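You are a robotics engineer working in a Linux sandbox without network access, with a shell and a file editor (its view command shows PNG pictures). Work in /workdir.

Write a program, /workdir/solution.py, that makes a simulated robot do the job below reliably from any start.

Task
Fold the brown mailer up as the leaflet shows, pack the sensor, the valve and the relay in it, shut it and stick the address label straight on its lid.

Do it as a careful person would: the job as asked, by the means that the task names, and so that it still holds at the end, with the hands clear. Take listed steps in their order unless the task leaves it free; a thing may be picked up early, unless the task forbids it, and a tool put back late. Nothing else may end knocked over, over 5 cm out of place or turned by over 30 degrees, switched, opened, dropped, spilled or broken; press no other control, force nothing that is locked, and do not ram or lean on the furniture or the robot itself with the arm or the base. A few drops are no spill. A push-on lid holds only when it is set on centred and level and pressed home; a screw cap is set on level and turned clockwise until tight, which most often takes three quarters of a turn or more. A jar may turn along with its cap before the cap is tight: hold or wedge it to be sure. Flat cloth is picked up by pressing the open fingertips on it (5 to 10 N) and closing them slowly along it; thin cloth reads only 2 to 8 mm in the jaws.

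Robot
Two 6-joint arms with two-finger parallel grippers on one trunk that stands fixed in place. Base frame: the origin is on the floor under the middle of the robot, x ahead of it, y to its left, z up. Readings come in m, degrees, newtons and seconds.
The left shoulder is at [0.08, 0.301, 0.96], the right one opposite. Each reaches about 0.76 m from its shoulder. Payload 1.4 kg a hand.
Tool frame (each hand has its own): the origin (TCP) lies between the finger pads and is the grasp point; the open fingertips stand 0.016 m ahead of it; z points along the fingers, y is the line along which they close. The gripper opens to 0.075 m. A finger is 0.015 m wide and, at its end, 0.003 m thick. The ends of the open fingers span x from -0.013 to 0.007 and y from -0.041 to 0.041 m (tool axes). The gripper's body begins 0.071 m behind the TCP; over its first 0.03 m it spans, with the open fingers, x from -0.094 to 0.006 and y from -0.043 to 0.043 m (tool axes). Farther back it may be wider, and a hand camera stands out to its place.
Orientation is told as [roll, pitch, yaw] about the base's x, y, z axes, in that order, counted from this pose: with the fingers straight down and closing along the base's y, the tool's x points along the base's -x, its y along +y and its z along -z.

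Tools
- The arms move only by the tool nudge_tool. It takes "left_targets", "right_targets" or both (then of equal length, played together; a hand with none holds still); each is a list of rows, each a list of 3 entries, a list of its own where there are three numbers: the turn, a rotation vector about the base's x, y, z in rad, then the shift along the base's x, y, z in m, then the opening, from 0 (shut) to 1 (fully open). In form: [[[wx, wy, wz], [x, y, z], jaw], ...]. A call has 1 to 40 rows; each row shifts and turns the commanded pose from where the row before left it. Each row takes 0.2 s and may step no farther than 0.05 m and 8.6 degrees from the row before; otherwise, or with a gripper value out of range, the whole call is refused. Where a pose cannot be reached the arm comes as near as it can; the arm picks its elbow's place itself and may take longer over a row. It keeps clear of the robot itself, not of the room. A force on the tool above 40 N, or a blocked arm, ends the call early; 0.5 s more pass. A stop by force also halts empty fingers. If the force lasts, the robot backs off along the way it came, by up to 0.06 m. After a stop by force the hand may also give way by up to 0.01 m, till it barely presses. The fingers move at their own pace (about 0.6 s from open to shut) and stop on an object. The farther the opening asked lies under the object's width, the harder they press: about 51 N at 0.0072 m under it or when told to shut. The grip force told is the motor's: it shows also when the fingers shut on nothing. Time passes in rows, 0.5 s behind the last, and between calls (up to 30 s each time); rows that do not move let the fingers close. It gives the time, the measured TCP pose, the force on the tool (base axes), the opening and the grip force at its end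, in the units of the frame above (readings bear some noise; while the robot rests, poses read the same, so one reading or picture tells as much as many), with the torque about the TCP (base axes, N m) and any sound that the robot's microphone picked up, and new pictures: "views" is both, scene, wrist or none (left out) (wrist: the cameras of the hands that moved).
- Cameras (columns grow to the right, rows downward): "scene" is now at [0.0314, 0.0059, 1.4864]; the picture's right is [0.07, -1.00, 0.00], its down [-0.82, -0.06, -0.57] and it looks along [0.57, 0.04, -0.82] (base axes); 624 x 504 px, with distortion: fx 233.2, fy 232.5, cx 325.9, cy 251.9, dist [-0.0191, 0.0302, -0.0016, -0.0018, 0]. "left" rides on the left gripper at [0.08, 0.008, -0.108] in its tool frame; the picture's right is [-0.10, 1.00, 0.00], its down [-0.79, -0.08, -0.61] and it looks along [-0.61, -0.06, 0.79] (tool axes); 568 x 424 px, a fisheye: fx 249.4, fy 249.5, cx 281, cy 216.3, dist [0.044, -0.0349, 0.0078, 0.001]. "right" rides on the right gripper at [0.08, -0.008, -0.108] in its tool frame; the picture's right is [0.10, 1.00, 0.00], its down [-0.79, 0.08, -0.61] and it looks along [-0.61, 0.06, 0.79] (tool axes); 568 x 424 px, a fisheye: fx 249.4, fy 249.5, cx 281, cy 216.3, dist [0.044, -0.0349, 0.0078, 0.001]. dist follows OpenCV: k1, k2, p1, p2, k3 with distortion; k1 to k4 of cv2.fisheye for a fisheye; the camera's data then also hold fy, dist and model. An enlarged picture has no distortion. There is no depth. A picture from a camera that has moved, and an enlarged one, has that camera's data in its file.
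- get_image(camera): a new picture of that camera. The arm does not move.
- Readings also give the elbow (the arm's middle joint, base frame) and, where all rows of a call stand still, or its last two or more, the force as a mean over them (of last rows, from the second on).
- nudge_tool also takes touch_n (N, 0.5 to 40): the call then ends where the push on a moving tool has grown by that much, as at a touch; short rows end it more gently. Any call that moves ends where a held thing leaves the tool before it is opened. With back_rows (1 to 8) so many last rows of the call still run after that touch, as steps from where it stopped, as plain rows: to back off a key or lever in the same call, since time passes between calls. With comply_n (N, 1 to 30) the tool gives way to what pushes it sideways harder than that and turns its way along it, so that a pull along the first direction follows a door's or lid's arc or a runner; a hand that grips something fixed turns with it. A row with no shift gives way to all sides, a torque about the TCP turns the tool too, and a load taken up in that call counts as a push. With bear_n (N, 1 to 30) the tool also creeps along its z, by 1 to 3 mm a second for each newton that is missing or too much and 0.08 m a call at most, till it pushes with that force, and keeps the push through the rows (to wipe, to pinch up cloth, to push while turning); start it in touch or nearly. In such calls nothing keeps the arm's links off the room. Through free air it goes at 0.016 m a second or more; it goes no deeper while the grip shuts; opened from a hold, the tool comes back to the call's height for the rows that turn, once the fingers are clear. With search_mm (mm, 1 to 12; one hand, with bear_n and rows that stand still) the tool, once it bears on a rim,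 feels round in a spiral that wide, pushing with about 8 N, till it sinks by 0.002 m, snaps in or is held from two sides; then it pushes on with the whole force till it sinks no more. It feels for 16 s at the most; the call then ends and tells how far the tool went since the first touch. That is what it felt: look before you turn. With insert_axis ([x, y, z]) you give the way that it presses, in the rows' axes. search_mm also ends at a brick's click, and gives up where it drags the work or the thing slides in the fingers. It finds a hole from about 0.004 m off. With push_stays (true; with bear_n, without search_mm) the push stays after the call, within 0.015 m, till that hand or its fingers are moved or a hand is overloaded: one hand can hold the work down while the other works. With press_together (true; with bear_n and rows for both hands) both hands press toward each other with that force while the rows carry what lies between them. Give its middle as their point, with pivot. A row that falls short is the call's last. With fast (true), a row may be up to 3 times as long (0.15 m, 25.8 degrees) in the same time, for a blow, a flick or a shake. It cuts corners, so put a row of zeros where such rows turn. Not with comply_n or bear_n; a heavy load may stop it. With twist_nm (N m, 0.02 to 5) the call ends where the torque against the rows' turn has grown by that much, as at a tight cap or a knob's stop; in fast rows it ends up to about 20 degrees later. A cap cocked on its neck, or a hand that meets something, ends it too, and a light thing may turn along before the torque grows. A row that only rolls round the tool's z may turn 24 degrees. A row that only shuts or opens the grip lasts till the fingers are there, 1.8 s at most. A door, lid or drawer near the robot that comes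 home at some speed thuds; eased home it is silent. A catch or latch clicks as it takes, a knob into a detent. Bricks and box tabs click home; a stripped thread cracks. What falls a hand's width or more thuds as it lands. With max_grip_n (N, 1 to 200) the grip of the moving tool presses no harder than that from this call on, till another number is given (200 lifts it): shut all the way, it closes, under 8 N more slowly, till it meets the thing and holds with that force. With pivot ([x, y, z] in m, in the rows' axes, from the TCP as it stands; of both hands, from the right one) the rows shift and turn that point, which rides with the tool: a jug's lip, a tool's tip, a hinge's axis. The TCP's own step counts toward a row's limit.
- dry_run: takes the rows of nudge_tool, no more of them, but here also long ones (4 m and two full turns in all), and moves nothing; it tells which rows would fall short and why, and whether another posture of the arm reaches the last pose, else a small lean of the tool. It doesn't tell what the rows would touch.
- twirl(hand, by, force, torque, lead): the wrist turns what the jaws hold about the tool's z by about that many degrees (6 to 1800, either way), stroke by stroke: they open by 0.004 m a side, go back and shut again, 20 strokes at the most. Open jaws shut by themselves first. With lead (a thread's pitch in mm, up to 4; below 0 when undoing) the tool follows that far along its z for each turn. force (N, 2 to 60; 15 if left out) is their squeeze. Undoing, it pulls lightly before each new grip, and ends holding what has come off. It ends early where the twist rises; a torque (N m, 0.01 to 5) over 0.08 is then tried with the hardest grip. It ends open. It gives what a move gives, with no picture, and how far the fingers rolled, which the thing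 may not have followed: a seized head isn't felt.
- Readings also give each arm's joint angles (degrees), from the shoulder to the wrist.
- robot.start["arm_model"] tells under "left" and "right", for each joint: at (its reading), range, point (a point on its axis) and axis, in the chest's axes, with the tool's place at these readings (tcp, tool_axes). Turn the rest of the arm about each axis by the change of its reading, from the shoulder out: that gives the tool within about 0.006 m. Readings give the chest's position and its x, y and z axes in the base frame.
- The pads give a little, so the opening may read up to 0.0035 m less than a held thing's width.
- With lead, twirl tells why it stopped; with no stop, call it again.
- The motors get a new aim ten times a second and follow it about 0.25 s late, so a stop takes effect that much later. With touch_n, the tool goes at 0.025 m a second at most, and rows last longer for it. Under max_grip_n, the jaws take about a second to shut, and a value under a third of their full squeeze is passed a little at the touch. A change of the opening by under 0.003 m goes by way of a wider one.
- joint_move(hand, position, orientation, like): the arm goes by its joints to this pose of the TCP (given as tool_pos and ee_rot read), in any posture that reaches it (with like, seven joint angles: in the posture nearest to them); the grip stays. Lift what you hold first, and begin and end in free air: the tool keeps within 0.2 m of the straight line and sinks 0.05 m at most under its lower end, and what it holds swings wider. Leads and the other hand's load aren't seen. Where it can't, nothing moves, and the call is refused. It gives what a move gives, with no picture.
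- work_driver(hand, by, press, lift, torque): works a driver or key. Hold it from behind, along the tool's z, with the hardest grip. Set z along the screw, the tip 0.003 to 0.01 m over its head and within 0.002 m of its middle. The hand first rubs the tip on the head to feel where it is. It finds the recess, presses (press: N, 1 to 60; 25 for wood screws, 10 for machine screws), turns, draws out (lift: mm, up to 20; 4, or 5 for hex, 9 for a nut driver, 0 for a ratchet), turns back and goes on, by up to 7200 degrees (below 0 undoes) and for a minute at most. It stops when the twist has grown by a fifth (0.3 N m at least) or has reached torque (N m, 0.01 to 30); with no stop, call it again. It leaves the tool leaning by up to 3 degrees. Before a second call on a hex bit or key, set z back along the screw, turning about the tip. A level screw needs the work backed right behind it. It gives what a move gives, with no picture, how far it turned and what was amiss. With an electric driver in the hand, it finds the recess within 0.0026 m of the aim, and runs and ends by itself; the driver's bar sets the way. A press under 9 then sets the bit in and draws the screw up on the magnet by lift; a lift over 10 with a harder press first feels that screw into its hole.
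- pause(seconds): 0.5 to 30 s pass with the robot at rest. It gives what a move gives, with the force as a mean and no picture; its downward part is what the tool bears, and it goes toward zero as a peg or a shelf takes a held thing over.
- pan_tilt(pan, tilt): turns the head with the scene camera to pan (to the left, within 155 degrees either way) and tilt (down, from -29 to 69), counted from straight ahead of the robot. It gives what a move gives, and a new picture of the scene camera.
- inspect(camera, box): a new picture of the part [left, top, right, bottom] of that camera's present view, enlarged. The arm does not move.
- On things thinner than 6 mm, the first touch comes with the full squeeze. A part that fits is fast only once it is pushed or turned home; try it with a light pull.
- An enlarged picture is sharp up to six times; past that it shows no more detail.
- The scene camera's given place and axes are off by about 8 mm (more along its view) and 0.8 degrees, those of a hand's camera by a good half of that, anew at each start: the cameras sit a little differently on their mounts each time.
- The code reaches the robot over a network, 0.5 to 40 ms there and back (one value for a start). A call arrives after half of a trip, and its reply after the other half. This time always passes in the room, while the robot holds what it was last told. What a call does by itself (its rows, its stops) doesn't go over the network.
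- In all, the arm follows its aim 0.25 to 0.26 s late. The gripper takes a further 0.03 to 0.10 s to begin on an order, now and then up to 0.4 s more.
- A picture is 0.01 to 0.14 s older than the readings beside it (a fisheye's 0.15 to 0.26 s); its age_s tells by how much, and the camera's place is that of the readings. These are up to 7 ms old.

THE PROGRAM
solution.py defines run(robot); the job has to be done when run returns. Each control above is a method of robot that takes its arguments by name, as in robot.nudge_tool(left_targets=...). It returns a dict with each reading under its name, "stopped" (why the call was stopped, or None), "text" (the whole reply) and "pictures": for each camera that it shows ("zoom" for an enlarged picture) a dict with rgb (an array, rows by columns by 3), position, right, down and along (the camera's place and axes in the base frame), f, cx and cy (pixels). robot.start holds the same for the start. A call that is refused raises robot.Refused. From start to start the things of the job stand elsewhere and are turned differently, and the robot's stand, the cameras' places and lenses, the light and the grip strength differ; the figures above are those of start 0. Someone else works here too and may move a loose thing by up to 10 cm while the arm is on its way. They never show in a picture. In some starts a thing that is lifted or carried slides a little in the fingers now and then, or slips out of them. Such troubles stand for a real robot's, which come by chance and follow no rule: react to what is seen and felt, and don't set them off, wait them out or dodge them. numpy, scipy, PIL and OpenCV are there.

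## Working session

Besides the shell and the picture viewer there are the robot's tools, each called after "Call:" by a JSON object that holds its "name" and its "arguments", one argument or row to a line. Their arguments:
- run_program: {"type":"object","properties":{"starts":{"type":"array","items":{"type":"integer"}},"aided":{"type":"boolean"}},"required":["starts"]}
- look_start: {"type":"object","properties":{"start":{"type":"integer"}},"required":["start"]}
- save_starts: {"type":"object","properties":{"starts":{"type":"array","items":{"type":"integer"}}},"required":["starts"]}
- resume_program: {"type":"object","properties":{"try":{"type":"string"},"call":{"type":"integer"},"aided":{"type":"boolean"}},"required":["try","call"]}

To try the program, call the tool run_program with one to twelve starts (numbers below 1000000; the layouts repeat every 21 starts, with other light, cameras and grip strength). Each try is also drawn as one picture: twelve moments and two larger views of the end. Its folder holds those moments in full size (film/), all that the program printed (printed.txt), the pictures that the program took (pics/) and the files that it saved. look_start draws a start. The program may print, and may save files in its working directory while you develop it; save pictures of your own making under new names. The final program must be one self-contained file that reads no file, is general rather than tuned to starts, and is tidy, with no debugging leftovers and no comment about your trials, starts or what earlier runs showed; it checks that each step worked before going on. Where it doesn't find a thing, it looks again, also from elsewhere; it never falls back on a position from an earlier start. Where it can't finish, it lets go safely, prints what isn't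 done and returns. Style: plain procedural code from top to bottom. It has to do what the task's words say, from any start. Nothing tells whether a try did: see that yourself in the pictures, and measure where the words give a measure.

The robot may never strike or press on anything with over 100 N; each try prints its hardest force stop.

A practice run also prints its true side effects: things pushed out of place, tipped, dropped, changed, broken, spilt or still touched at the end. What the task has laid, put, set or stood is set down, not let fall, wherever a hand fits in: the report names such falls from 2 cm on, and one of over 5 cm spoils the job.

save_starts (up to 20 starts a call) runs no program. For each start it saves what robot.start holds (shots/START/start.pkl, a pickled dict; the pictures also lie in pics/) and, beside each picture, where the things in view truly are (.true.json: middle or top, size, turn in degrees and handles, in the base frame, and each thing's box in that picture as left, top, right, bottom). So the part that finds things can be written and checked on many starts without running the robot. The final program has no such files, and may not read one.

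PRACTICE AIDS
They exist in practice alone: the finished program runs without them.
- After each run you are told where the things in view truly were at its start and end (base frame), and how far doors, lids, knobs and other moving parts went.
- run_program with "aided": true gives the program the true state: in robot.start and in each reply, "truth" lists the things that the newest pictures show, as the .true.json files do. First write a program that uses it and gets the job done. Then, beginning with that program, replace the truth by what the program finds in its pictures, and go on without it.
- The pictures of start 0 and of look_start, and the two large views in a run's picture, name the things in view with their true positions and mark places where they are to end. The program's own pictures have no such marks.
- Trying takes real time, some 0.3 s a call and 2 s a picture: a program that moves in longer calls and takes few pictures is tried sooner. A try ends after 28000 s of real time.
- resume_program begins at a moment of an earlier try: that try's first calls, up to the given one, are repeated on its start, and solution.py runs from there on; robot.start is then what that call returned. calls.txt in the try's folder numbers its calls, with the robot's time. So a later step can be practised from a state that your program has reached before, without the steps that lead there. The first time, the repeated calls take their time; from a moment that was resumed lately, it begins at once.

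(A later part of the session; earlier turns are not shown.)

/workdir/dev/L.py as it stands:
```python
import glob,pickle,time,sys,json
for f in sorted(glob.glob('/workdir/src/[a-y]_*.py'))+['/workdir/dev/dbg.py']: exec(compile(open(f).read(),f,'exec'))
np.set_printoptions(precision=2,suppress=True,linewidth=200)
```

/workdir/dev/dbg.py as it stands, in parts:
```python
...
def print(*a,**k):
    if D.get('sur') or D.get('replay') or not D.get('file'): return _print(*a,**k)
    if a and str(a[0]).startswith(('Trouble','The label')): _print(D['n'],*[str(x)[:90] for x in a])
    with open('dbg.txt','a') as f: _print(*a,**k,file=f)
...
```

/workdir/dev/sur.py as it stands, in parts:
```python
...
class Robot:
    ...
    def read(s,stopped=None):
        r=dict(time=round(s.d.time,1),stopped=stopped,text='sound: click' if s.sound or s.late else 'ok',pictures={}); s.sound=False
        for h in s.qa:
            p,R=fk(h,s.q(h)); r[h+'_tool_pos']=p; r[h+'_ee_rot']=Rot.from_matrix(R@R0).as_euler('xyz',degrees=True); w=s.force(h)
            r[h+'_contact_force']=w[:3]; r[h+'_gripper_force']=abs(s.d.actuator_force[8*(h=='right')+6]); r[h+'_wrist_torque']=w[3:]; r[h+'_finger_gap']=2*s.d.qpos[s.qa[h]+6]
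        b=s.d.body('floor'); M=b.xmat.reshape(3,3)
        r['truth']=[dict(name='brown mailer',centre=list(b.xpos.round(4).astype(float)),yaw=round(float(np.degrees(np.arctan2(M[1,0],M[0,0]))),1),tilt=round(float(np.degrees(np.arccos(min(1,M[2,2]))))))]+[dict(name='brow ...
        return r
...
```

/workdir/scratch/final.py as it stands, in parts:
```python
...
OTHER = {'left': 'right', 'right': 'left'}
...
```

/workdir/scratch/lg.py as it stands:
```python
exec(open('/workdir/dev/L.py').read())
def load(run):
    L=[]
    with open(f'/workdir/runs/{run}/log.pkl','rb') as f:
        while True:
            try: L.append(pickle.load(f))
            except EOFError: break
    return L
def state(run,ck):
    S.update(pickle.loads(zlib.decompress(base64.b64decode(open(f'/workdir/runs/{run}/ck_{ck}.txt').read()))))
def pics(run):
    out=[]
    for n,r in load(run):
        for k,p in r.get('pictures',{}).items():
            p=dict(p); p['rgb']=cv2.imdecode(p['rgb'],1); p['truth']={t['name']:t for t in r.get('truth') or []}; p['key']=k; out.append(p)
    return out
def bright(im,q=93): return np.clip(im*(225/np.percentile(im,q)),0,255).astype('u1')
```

View /workdir/scratch/m.png

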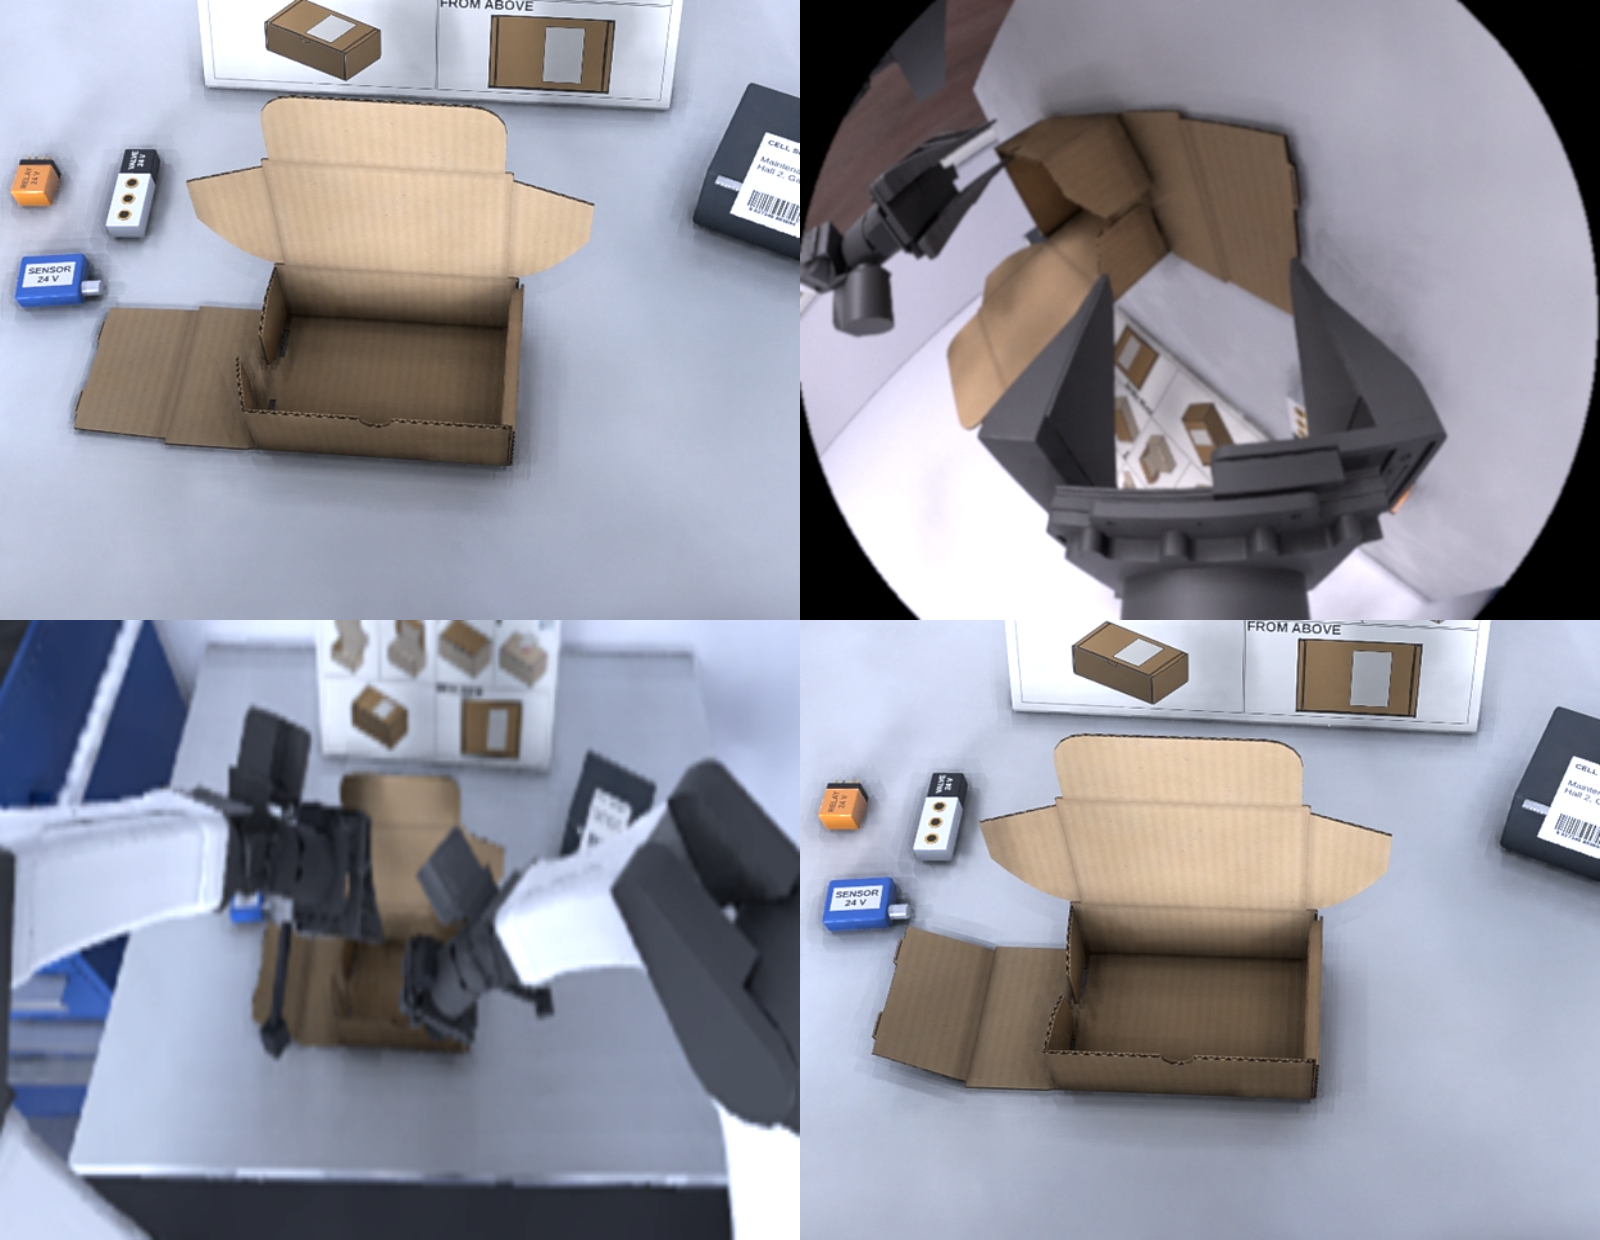

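```bash
cd /workdir && python3 - <<'EOF'
import cv2,numpy as np,glob
rows=[]
for k in (73,69,72):
    F=sorted(glob.glob(f'runs/071_start{k}/pics/*_left.png'))[-6:-2]
    r=[]
    for f in F:
        i=cv2.imread(f); i=np.clip(i*(225/np.percentile(i,90)),0,255).astype('u1')[0:280,130:450]; i=cv2.resize(i,None,fx=1.3,fy=1.3); cv2.putText(i,f'{k} '+f[-12:-9],(5,20),0,0.6,(0,0,255),2); r.append(i)
    rows.append(np.hstack(r))
cv2.imwrite('scratch/m.png',np.vstack(rows))
EOF
ls runs/071_start84/pics | grep png | tr '\n' ' '
```

```text
000_left.png 000_right.png 000_scene.png 002_scene.png 003_zoom.png 006_left.png 010_left.png 014_left.png 018_left.png 023_right.png 026_right.png 030_right.png 034_right.png 038_scene.png 039_zoom.png 040_zoom.png 049_zoom.png 052_left.png 069_zoom.png 073_left.png 083_zoom.png 094_zoom.png 097_left.png 113_zoom.png 116_right.png 130_zoom.png 133_right.png 144_zoom.png 147_left.png 158_zoom.png 161_right.png 172_zoom.png 175_right.png 188_zoom.png 192_zoom.png 195_right.png 208_zoom.png 212_zoom.png 215_right.png 226_zoom.png 233_zoom.png 237_zoom.png 240_zoom.png 247_zoom.png 250_zoom.png 254_zoom.png 259_zoom.png 273_zoom.png 276_left.png 300_zoom.png 307_zoom.png 308_zoom.png 311_left.png 328_zoom.png 329_zoom.png 330_zoom.png 333_left.png 351_zoom.png 352_zoom.png 353_zoom.png 355_zoom.png 358_left.png 370_zoom.png 371_zoom.png 372_zoom.png 375_left.png 392_zoom.png 393_zoom.png 406_zoom.png 420_zoom.png 434_zoom.png 453_zoom.png 461_left.png 463_left.png 487_left.png 489_left.png 491_zoom.png 492_zoom.png 494_scene.png 495_zoom.png 498_right.png 506_right.png 507_zoom.png 513_left.png 536_left.png 538_left.png 540_zoom.png 541_zoom.png 
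```

View /workdir/scratch/m.png

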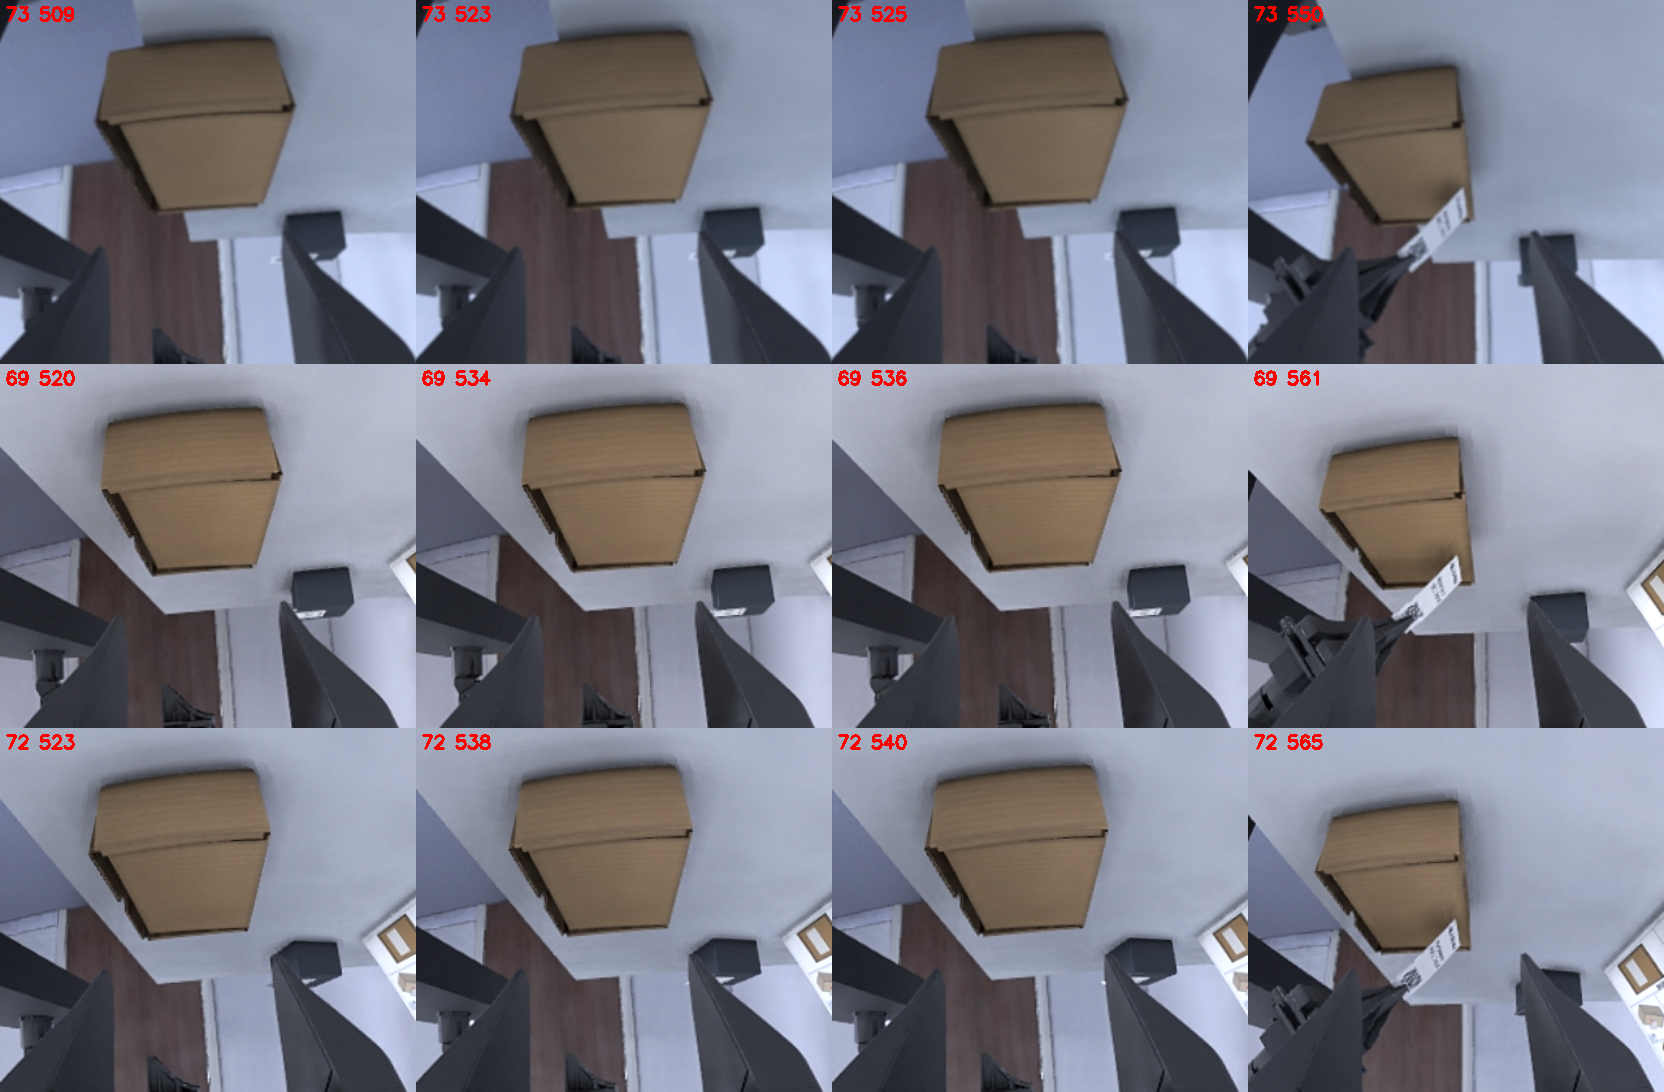

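```bash
cd /workdir && cat > dev/pp.py <<'EOF'
"pp.py run cols width n n n : montage of a run's own pictures"
import cv2,numpy as np,glob,sys
run,cols,w=sys.argv[1],int(sys.argv[2]),int(sys.argv[3]); I=[]
for n in sys.argv[4:]:
    f=glob.glob(f'/workdir/runs/{run}/pics/{int(n):03d}_*.png')[0]
    i=cv2.imread(f); i=np.clip(i*(225/np.percentile(i,90)),0,255).astype('u1'); i=cv2.resize(i,(w,int(w*.78)),interpolation=cv2.INTER_AREA); cv2.putText(i,n,(5,20),0,0.6,(0,0,255),2); I.append(i)
I+=[I[0]*0]*(-len(I)%cols); cv2.imwrite('/workdir/scratch/m.png',np.vstack([np.hstack(I[i:i+cols]) for i in range(0,len(I),cols)]))
EOF
python3 dev/pp.py 071_start84 3 600 172 175 188 192 195 208 212 215 226
```

```text
(no output)
```

View /workdir/scratch/m.png

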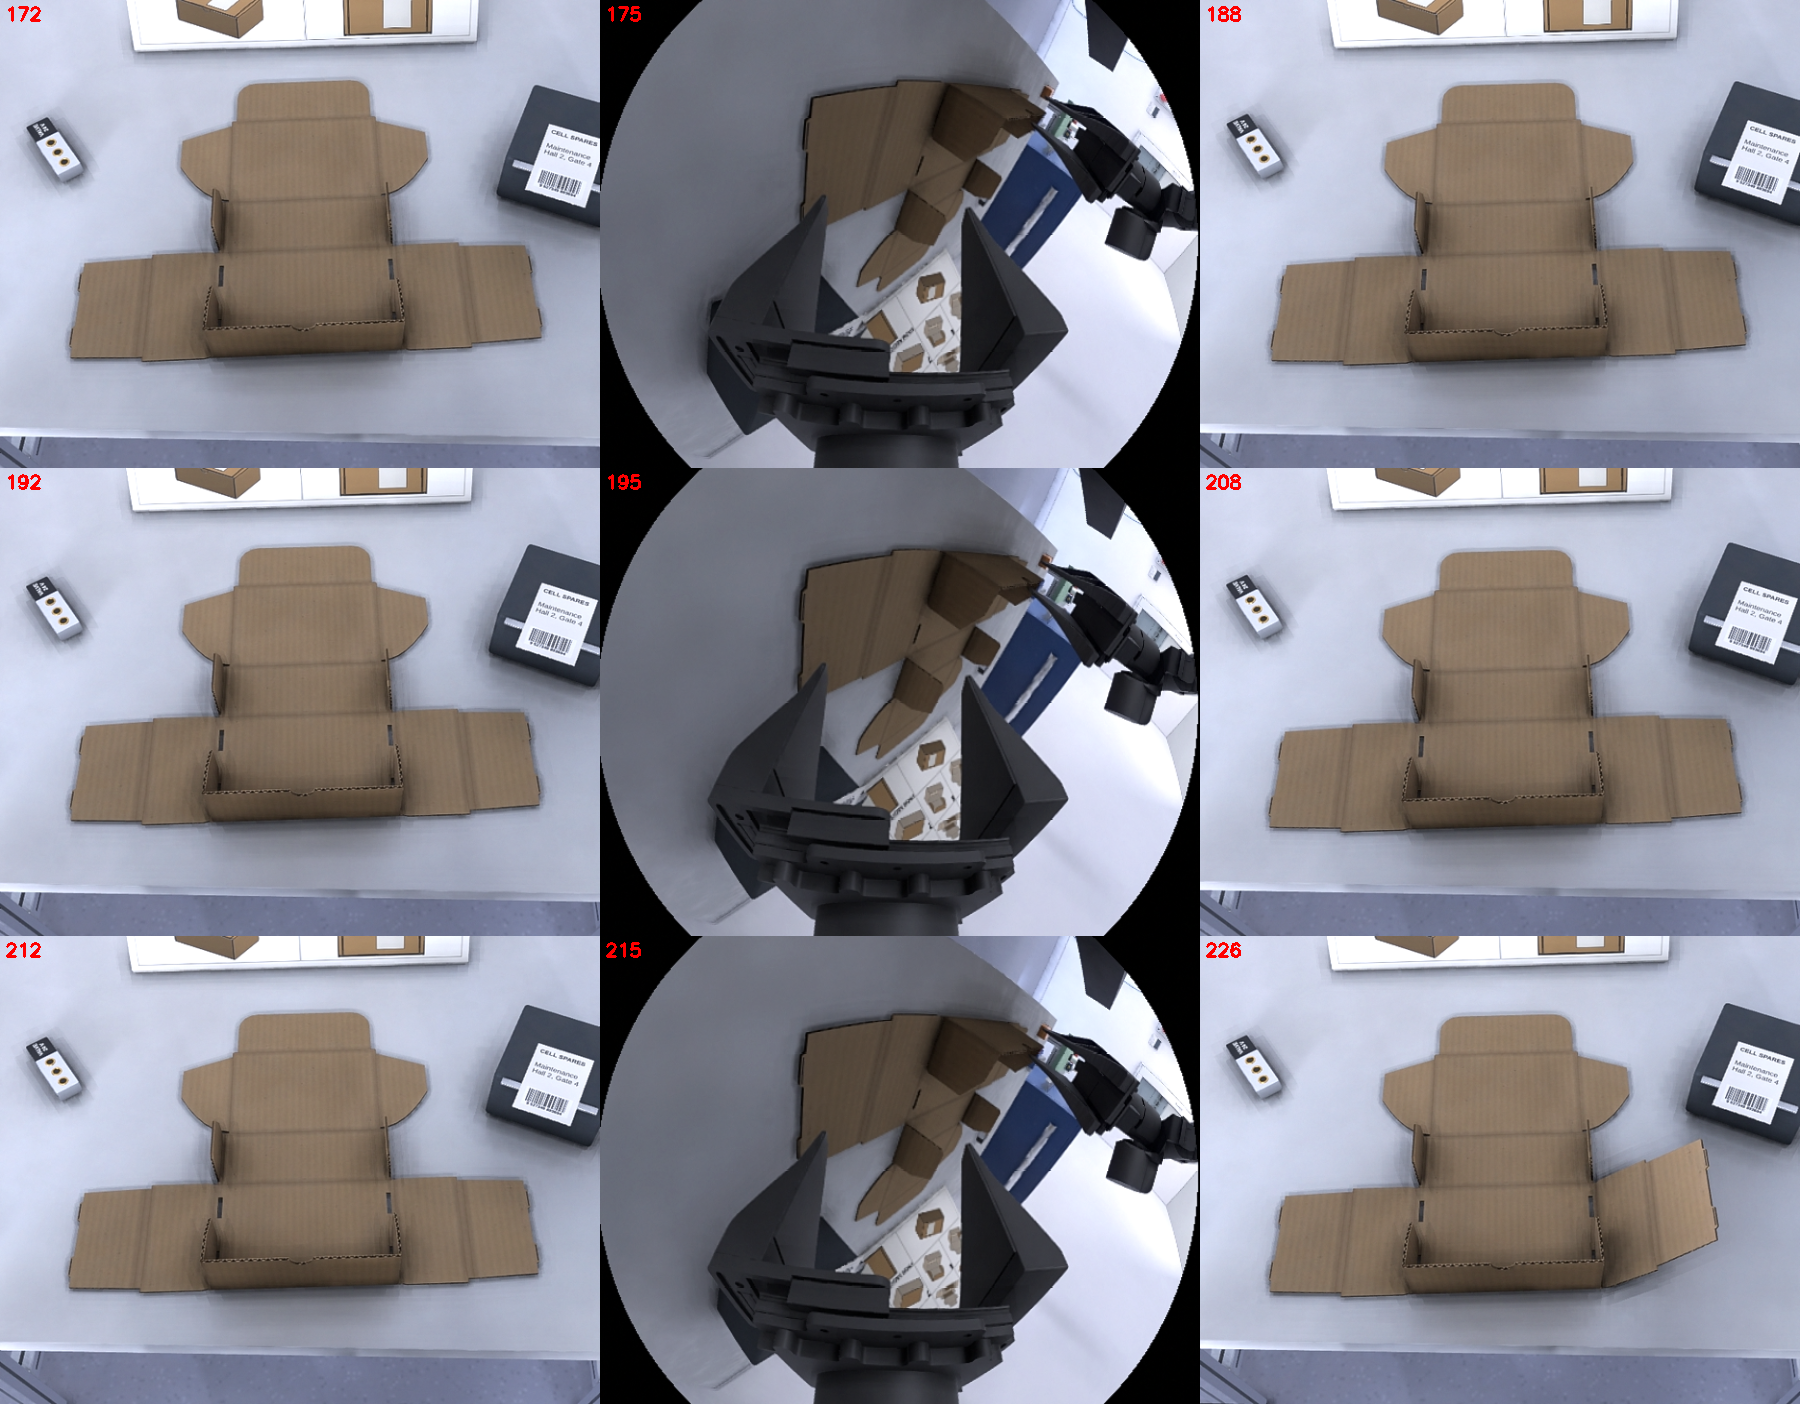

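```bash
cd /workdir && cat > dev/cs.py <<'EOF'
"cs.py prefix: heights of the side flap while the pad goes under it"
exec(open('/workdir/scratch/lg.py').read())
import sys,glob
for pre in sys.argv[1:]:
  for d in sorted(glob.glob('/workdir/runs/%s_start*'%pre)):
    run=d.split('/')[-1]; t=open(d+'/dbg.txt').read()
    ns=[int(n) for n in re.findall(r'\[(\d+)\] down(?: \||\n|  )',t)]
    if not ns: continue
    L=load(run); out=[]
    for n in ns:
        r=L[n-2][1]; T={x['name']:x for x in r.get('truth') or []}
        z=lambda k:round(1000*T[k]['middle'][2]-741) if k in T else None
        h='left' if r['left_finger_gap']>0.05 else 'right'; g=OTHER[h]
        out.append(f"{h[0]}: inner {z('brown mailer %s inner wall'%h)} outer {z('brown mailer %s outer wall'%h)} floor {z('brown mailer')} far {z('brown mailer %s outer wall'%g)} grip {r[g+'_gripper_force']:.0f} gap {1000*r[g+'_finger_gap']:.1f};")
    print(run,*out)
EOF
python3 dev/cs.py 069 070
```

```text
Traceback (most recent call last):
  File "/workdir/dev/cs.py", line 14, in <module>
    out.append(f"{h[0]}: inner {z('brown mailer %s inner wall'%h)} outer {z('brown mailer %s outer wall'%h)} floor {z('brown mailer')} far {z('brown mailer %s outer wall'%g)} grip {r[g+'_gripper_force']:.0f} gap {1000*r[g+'_finger_gap']:.1f};")
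                                ~^^^^^^^^^^^^^^^^^^^^^^^^^^^^^^^^
  File "/workdir/dev/cs.py", line 12, in <lambda>
    z=lambda k:round(1000*T[k]['middle'][2]-741) if k in T else None
                          ~~~~^^^^^^^^^^
KeyError: 'middle'
```

```bash
cd /workdir; ls; wc -l src/*.py; cat src/f_fold.py
```

```text
__pycache__
dev
pics
runs
scratch
shots
solution.py
src
start0
   115 src/a_base.py
    97 src/b_model.py
   191 src/c_see.py
   228 src/d_move.py
   230 src/e_find.py
   362 src/f_fold.py
   499 src/g_parts.py
   243 src/h_lid.py
   202 src/i_label.py
   196 src/j_job.py
    11 src/z_run.py
  2374 total
# ---------------------------------------------------------------- creasing the flat blank

OTHER = {'left': 'right', 'right': 'left'}
LETTER = {'left': 'L', 'right': 'R'}


def park():
    travel(**{h: [parked(h)] for h in SIDE})


def check(moved=8, **unsure):
    """Parks the hands and looks at the mailer; the keywords tell by how much its folds may differ from what was meant."""
    park()
    return look(moved=moved, unsure=unsure)


def fold(name):
    return S['folds'].get(name, 0)


def lift(height=70, **jaws):
    """Takes the load off the named hands, sets their jaws, and raises them."""
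    ways = {h: shifted(S[h]['way'], force=np.zeros(3)) for h in jaws}
    move(**{h: [w] + [{**w, 'jaw': jaws[h]}] * (3 if abs(jaws[h] - S[h]['jaw']) > 3 else 0) + [shifted(w, height * Z)]
            for h, w in ways.items()})


def stretch(h, x, y):
    """How far the fingers have to slant ahead, as a tangent, for the hand to reach down to a place on the mailer."""
    return np.clip((np.linalg.norm(at(S['box'], [x, y, 0])[:2] - [60, 300 * SIDE[h]]) - 490) / 170, 0, 0.6)


def crease(h, hinge, out, closing, length, force, slant):
    """A flap that hand h folds: a point of its hinge, the way to its free edge, the force that it takes there,
    and how the fingers slant along the hinge."""
    return dict(h=h, hinge=np.array([*hinge, CARD / 2]), out=out, closing=closing, length=length, force=force, slant=slant)


def on_flap(c, angle, inset=0, push=0, turning=0, drop=0, lean=4.5, jaw=OPEN):
    """The way that puts the outer finger's pad under a flap at an angle, pushing toward its hinge and round it."""
    out = c['out']
    along, normal = out * cos(angle) + Z * sin(angle), Z * cos(angle) - out * sin(angle)
    place = c['hinge'] + (c['length'] - inset) * along - CARD / 2 * normal - drop * Z
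    slant = c['slant'] * (1 + 0.75 * np.clip((angle - 10) / 50, 0, 1))
    sign = out @ c['closing']
    return aim(place, -out * sin(lean) - Z * cos(lean) + slant, sign * (out * cos(lean) - Z * sin(lean)),
               [min(5, 30 * np.linalg.norm(slant)), sign * jaw / 2, 16], turning * normal - push * along, jaw=jaw)


def pin(h, x, y, lean, ahead=0, force=16):
    """The way of shut fingers that hold the card down."""
    return aim([x, y, CARD + 1], [SIDE[h] * sin(lean), ahead, -cos(lean)], -X, force=-force * Z, jaw=0)


def idle(w, up=0, **more):
    """The same way without its force, and higher."""
    return shifted(w, up * Z, np.zeros(3), **more)


def pinned(h, hold, ways, step=8):
    """Moves hand h, while the other one holds the card down and leans against its push."""
    leaning = [{**hold, 'force': hold['force'] + w['force'] * [-0.7, -0.7, 0]} for w in ways]
    move(step=step, **{h: ways, OTHER[h]: leaning})


def set_down(h, w, hold, jaw=0, height=80):
    """Brings hand h close over its way w, and the other one to its hold, which it comes to with that opening."""
    g = OTHER[h]
    travel(**{h: [idle(w, height, jaw=w['jaw']), idle(w, 25)], g: [idle(hold, height, jaw=jaw), idle(hold, 30)]})
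    before = S['box']
    look(h)
    w, hold = ({**v, 'pose': S['box'] @ inv(before) @ v['pose']} for v in (w, hold))
    move(step=6, **{h: [idle(w, 8)], g: [idle(hold)] + [idle(hold, jaw=0)] * (3 if jaw else 0) + [hold]})
    settle(h, close=1.2)
    return hold


def catch_edge(c, hold):
    """Lifts a flat flap by the friction of one pad on its edge, far enough for it to stay off the table."""
    h, force, start = c['h'], c['force'], on_flap(c, 0, -6)
    pinned(h, hold, [start, shifted(start, force=-5 * Z), on_flap(c, 0, -6, 1, -3), on_flap(c, 0, 0, 3, -3), on_flap(c, 0, 0, 7, -5)], 4)
    debug('in', miss(h))
    for angle, share in ((0, -0.55), (5, 0.17), (15, 0.45), (30, 0.72)):
        pinned(h, hold, [on_flap(c, angle, 0, 7, share * force)], 5)
    pinned(h, hold, [on_flap(c, 40, 0, 7, force), on_flap(c, 50, 0, 7, force)], 7)
    debug('catch', miss(h))
    pinned(h, hold, [on_flap(c, 50), on_flap(c, 35, -6), on_flap(c, 15, -10)], 12)


def swept(c, angle, effort=1, jaw=24):
    """The way of the finger that takes a flap round: under its edge at first, then on its outer face."""
    t = np.clip((angle - 45) / 40, 0, 1)
    drop = min(12, c['length'] * sin(min(angle, 90)) - 1.5) * (1 - t)
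    return on_flap(c, angle, 13 * t, effort * (3.5 - 2.8 * t), effort * c['force'] * (1 + 0.15 * t), drop, 18,
                   OPEN + t * (jaw - OPEN))


def sweep(c, rest, top):
    """The ways that take a flap from where it rests to an angle."""
    under = swept(c, rest, 0)
    ways = [shifted(under, 10 * c['out'], jaw=under['jaw']), shifted(under, force=-2.5 * c['out'])]
    ways += [swept(c, a) for a in np.linspace(rest + 12, min(top, 168), int((top - rest) / 13))]
    return ways + [on_flap(c, 172, 10, -0.5 * c['force'], 4 + 2.5 * c['force'], 0, 18, 24)] * (top == 180)


def let_go(c, top, bottom):
    return [swept(c, a, 0) for a in range(top, bottom - 1, -15)]


def crease_back_ear(h):
    """Gets a back ear off the table or, where it is so already, folds it over."""
    s = SIDE[h]
    ear = crease(h, (-90 * s, 85), -s * X, -X, 54, 2.6, 0.7 * stretch(h, -50 * s, 85) * Y)
    rest = fold('back_ear' + LETTER[h])
    hold = set_down(h, on_flap(ear, 0, -6) if rest < 13 else sweep(ear, rest, 180)[0],
                    pin(OTHER[h], 38 * s, 85, 17, max(0.45, stretch(OTHER[h], 35 * s, 90)), 14))
    if rest < 13:
        catch_edge(ear, hold)
    else:
        pinned(h, hold, sweep(ear, rest, 180), 9)
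        pinned(h, hold, let_go(ear, 160, 70), 14)
    lift(**{h: S[h]['jaw'], OTHER[h]: 0})
    S['folds']['back_ear' + LETTER[h]] = 20 if rest < 13 else 90


def wall_frame(wall, angle):
    """The mailer's axes, turned along with the front or the back wall."""
    t = 1 if wall == 'back' else -1
    return S['box'] @ turn(t * X, angle, np.array([0, 59 * t, CARD / 2]))


def start_front_crease():
    """Pins the front wall and tilts the rest of the blank up by an ear: the wall then stays off the table."""
    grasp, hold = aim([-90, 85, 25], stretch('left', -75, 95) * Y - Z, -X), pin('right', 35, -71, 12, force=20)
    travel(left=[idle(grasp, 70, jaw=40)], right=[idle(hold, 90, jaw=0), idle(hold, 20)])
    move(step=10, left=[grasp], right=[idle(hold), hold])
    move(rest=2, left=[{**grasp, 'jaw': 0}])
    debug('pinch', gap('left'), miss('left'))
    require(gap('left') > 0.8, 'the fingers have missed the ear')

    def tilted(angle, force):
        T = wall_frame('front', -angle) @ inv(S['box'])
        return {**grasp, 'pose': T @ grasp['pose'], 'force': T[:3, 2] * force}

    move(step=12, left=[tilted(a, min(3.2, a / 4)) for a in (12, 24, 38)])
    debug('tilted', miss('left'))
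    move(step=15, left=[tilted(24, 0), tilted(12, 0), tilted(6, 0), tilted(0, -1)],
         right=[shifted(hold, force=-8 * Z), idle(hold), idle(hold, 10), idle(hold, 25)])
    lift(left=40, right=0)
    S['folds']['front'] = 12


def crease_front():
    x = 63 * (S['box'][1, 3] > 100)
    wall = crease('left', (x - 38, -59), -Y, Y, 65, 4.5, 0.4 * X)
    rest = fold('front')
    hold = set_down('left', sweep(wall, rest, 180)[0], pin('right', x + 15, -18, 50))
    if rest < 35:
        pinned('left', hold, sweep(wall, rest, 90) + let_go(wall, 80, 35))
    far = pin('right', min(x + 22, 78), 30, 50)
    move(step=10, right=[idle(hold), idle(hold, 15), idle(far, 15), idle(far), far])
    ways = sweep(wall, max(rest, 40), 180)
    pinned('left', far, ways)
    debug('178', miss('left'))
    if miss('left')[1] < -5:
        S['left']['trim'][:3] -= 0.7 * (miss('left')[1] + 3) * S['box'][:3, 1]
        pinned('left', far, ways[-3:])
        debug('178b', miss('left'))
        S['left']['trim'] = np.zeros(6)
    pinned('left', far, let_go(wall, 165, 60), 12)
    lift(left=S['left']['jaw'], right=0)
    S['folds'].update(front=86, front_earL=-39, front_earR=-39)


def crease_front_ear(h):
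    """Pushes a front ear round till it lies on the wall, which the other hand holds."""
    s = SIDE[h]

    def behind(angle, force):
        along, normal = -s * X * cos(angle) + Y * sin(angle), s * X * sin(angle) + Y * cos(angle)
        return aim([-90 * s, -60, 38] + 35 * along - 7 * normal, [0.3 * s, 0.02, -1] + 0.3 * normal, -X, force=force * normal, jaw=0)

    rest = int(fold('front_ear' + LETTER[h]))
    hold = aim([55 * s, -61, 40], [-0.45 * s, 0, -1], -s * Y, force=-12 * Z, jaw=0)
    hold = set_down(h, behind(rest - 30, 0), hold, jaw=40)
    pinned(h, hold, [behind(rest - 30, 0), behind(rest, 1)] + [behind(a, 3) for a in range(rest + 20, 165, 15)] + [behind(175, 6)], 9)
    debug('ear', miss(h))
    pinned(h, hold, [behind(a, 0) for a in range(160, 59, -20)], 14)
    lift(**{h: 0, OTHER[h]: 30})
    S['folds']['front_ear' + LETTER[h]] = 90


# ---------------------------------------------------------------- rolling the side walls

def rolling(h, angle, effort=1):
    """The way of the finger that takes a side flap up (to 90) and its inner wall over and down (to 270).

    The other finger comes down behind the outer wall.
    """
    out = -SIDE[h] * X

    def toward(a):
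        return out * cos(a) + Z * sin(a)

    rise, over = min(angle, 90), max(angle - 90, 0)
    place = (93 * out + CARD / 2 * Z + 65.5 * toward(rise) + 6.5 * toward(rise + over / 2) + 44 * toward(angle)
             - np.interp(angle, [18, 35, 55], [14, 8, 2.5]) * toward(angle + 90) + 22 * Y)
    lean = np.interp(angle, [55, 90, 150, 180, 225, 245], [50, 32, 30, 22, 6, -6])
    jaw = np.interp(angle, [85, 135, 180, 200, 225, 250, 270], [0, 60, 58, 50, 40, 24, 12])
    force = (np.interp(angle, [85, 105, 200, 240], [2, 4.5, 4.5, 2]) * toward(angle + 90)
             - np.interp(angle, [30, 90, 130, 170], [0.5, 2, 1, 0]) * toward(angle))
    force = force if angle < 190 else force * Z
    return aim(place, -out * sin(lean) - Z * cos(lean) + np.interp(angle, [20, 70], [0.4, 0.9]) * Y,
               SIDE[h] * (out * cos(lean) - Z * sin(lean)),
               [0, -SIDE[h] * (jaw / 2 + np.interp(angle, [150, 210], [2.5, 0])), 16], effort * force, jaw=jaw)


def crease_side(h):
    """Gets a pad under a side flap while the other hand lifts the mailer by its front wall, and creases the flap.

    Returns the way of that other hand, which still holds the wall.
    """
    s, g = SIDE[h], OTHER[h]

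    def under(angle, force):
        along, normal = -s * X * cos(angle) + Z * sin(angle), s * X * sin(angle) + Z * cos(angle)
        lean, jaw = np.interp(angle, [40, 90], [50, 30]), np.interp(angle, [45, 85], [OPEN, 45])
        return aim([-93 * s, -15, 0] + 131 * along, [s * sin(lean), np.interp(angle, [15, 60], [0.15, 0.5]), -cos(lean)], -X,
                   [0, s * jaw / 2, -8], force * (normal - 0.25 * along), jaw=jaw)

    beside = shifted(under(14, 0), -34 * s * X, jaw=OPEN)
    hold = set_down(h, beside, aim([42 * s, -61, 38], [-0.7 * s, 0, -1], -s * Y, force=-2 * Z, jaw=0), jaw=36)
    move(step=14, **{h: [beside, under(14, 0)], g: [idle(hold, 56)] * 2})
    hold = shifted(hold, force=-14 * Z)
    move(step=10, **{h: [under(14, 0.5), under(14, 1.2), under(14, 1.4)], g: [idle(hold, 25), idle(hold), hold]})
    debug('down')
    pinned(h, hold, [under(a, 2) for a in range(22, 93, 10)], 12)
    debug('up', miss(h))
    pinned(h, hold, [under(a, 0) for a in (80, 60, 45, 30)] + [shifted(under(30, 0), [-75 * s, 0, 20])], 20)
    S['folds']['outer' + LETTER[h]] = 42
    return hold


def on_back_ear(h, angle, lean, force=(0, 0, 0)):
    """The way that pinches a back ear while its wall stands at an angle."""
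    place = at(inv(S['box']) @ wall_frame('back', angle), [-90 * SIDE[h], 100, 27])
    return aim(place, [0, sin(lean), -cos(lean)], -X, force=force, jaw=0)


def raise_back(h):
    """Stands the back wall up by its ear, in several goes, and returns the way that holds it so."""
    g = OTHER[h]

    def hold(up=0, force=0):
        return shifted(pin(g, 35 * SIDE[h], -10, 18, 0.5), up * Z, -force * Z, jaw=0)

    def steepest(angle):
        return next((a for a in range(-2, 30, 2) if margin(h, idle(on_back_ear(h, angle, a), 15)['pose']) > 3
                     and joints_for(h, on_back_ear(h, angle, a)['pose'])[2] - S[h]['offsets'][2] > 40), 30)

    S['folds']['floor'] = 0
    travel(**{h: [idle(on_back_ear(h, fold('back'), 12), 80, jaw=36)], g: [hold(150), hold(40)]})
    approach(g, [hold(40), hold(15)])
    move(step=12, **{g: [hold(), hold(force=8)]})
    for _ in range(8):
        move(step=12, **{h: [idle(on_back_ear(h, fold('back'), steepest(fold('back'))), 12, jaw=36)]})
        look(moved=4, unsure={'back': 5}, needed=False)
        if where(g)[1] < -18:
            move(step=6, **{g: [idle(S[g]['way']), hold(3), hold(force=8)]})
        rest, lean = fold('back'), steepest(fold('back'))
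        grasp = on_back_ear(h, rest, lean)
        move(step=12, **{h: [idle(grasp)]})
        settle(h, close=2.5, tries=2)
        move(rest=2, **{h: [grasp]})
        require(gap(h) > 0.8, 'the fingers have missed the ear')
        S[h]['trim'] = np.zeros(6)
        spin = min(56 - lean, 87 - rest)
        ways = [on_back_ear(h, rest + a, lean + a, -6 * Z) for a in np.linspace(0, spin, 6)]
        move(step=8, **{h: ways})
        rep(h, 'raised')
        S['folds']['back'] = rest + spin
        look(moved=4, unsure={'back': 5}, needed=False)
        lean += spin
        if lean + 87 - fold('back') < 59:
            break
        move(step=15, **{h: [idle(w) for w in ways[-2:1:-1]] + [idle(ways[2], jaw=36)] * 2})
        S['folds']['back'] = 0.56 * fold('back') - 13
    lift(140, **{g: 0})
    travel(**{g: [parked(g)]})
    for least in (85, 85, 85, 83.5):
        lean = min(lean + 87 - fold('back'), 62)
        S['folds']['back'] = 87
        held = on_back_ear(h, 87, lean, -9 * Z)
        move(step=8, **{h: [held]})
        look(moved=4, unsure={'back': 4})
        if see_fold('front', [front_edge(g)], FRONT_ANGLES) and fold('front') < least - 2:
            push_front_wall(g)
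        elif least < fold('back') < 177 - least:
            return held
    raise Failed('the front and back walls do not stand up')


def push_front_wall(h):
    """Pushes the front wall upright where it leans out."""
    def before(y, force=0):
        return aim([-50 * SIDE[h], y, 48], [0.45 * SIDE[h], 0, -1], SIDE[h] * Y, force=force * Y, jaw=0)

    travel(**{h: [idle(before(-100), 90, jaw=0), before(-100)]})
    approach(h, [before(-100), before(-88)])
    move(step=6, **{h: [before(-63, 1.5), before(-100)]})
    lift(110, **{h: 0})
    travel(**{h: [parked(h)]})
    S['folds']['front'] = 90


def roll_side(h, hold):
    """Stands a creased side flap up, turns its inner wall over and down, and squeezes it till the tabs click."""
    beside = shifted(rolling(h, 28, 0), -25 * SIDE[h] * X, jaw=0)
    travel(**{h: [shifted(beside, [-20 * SIDE[h], 0, 90], jaw=0), beside]})
    pinned(h, hold, [rolling(h, 28, 0)] + [rolling(h, a, np.clip((a - 40) / 45, 0.1, 1)) for a in range(36, 91, 9)], 12)
    debug('up', miss(h))
    pinned(h, hold, [rolling(h, a) for a in range(105, 181, 15)], 10)
    debug('level', miss(h))
    pinned(h, hold, [rolling(h, a) for a in range(195, 241, 15)], 8)
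    debug('down', miss(h), gap(h)); peek('down')
    pinned(h, hold, [rolling(h, a) for a in (250, 260, 270)], 6)
    seat_tabs(h)
    lift(90, **{h: 36})
    lift(90, **{OTHER[h]: 36})
    S['folds'].update({name + LETTER[h]: 90 for name in ('outer', 'top', 'inner')})


def seat_tabs(h):
    """Squeezes a rolled wall, then slides down it till the palm presses its tabs home."""
    def astride(z, inward, force=0, jaw=0):
        w = aim([-89.5 * SIDE[h], 25, z], [-SIDE[h] * sin(inward), 1, -cos(inward)],
                [-cos(inward), 0, SIDE[h] * sin(inward)], force=-force * Z, jaw=jaw)
        return {**w, 'point': np.array([7, 0, -55.0])}

    for inward in (4, 10, 10):
        if inward > 4:
            move(step=10, **{h: [astride(22, inward, jaw=28)] * 2})
        move(step=6, rest=4, **{h: [astride(26, inward)]})
        rep(h, 'squeezed'); debug('')
        if gap(h) < 11:
            move(step=6, rest=1, options=dict(max_grip_n=8), **{h: [astride(26, -2)]})
            move(step=6, rest=2, **{h: [astride(14, -2, 8), astride(14, -2, 20)]})
            rep(h, 'pressed'); debug('')
        move(step=10, options=dict(max_grip_n=200), **{h: [astride(20, -2, jaw=gap(h) + 4)]})
        if S['clicks'] > 1:
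            return


def press_side(h):
    """Presses a rolled wall down from above."""
    top = aim([-87.5 * SIDE[h], -5, 69], 0.35 * Y - Z, SIDE[h] * Y, jaw=0)
    above = shifted(top, [-30 * SIDE[h], -30, 70], jaw=0)
    travel(**{h: [above, shifted(top, 12 * Z)]})
    settle(h, close=1)
    move(step=6, rest=2, **{h: [shifted(top, force=-3 * Z), shifted(top, force=-20 * Z)]})
    move(step=15, **{h: [idle(top), idle(top, 15), above]})
```

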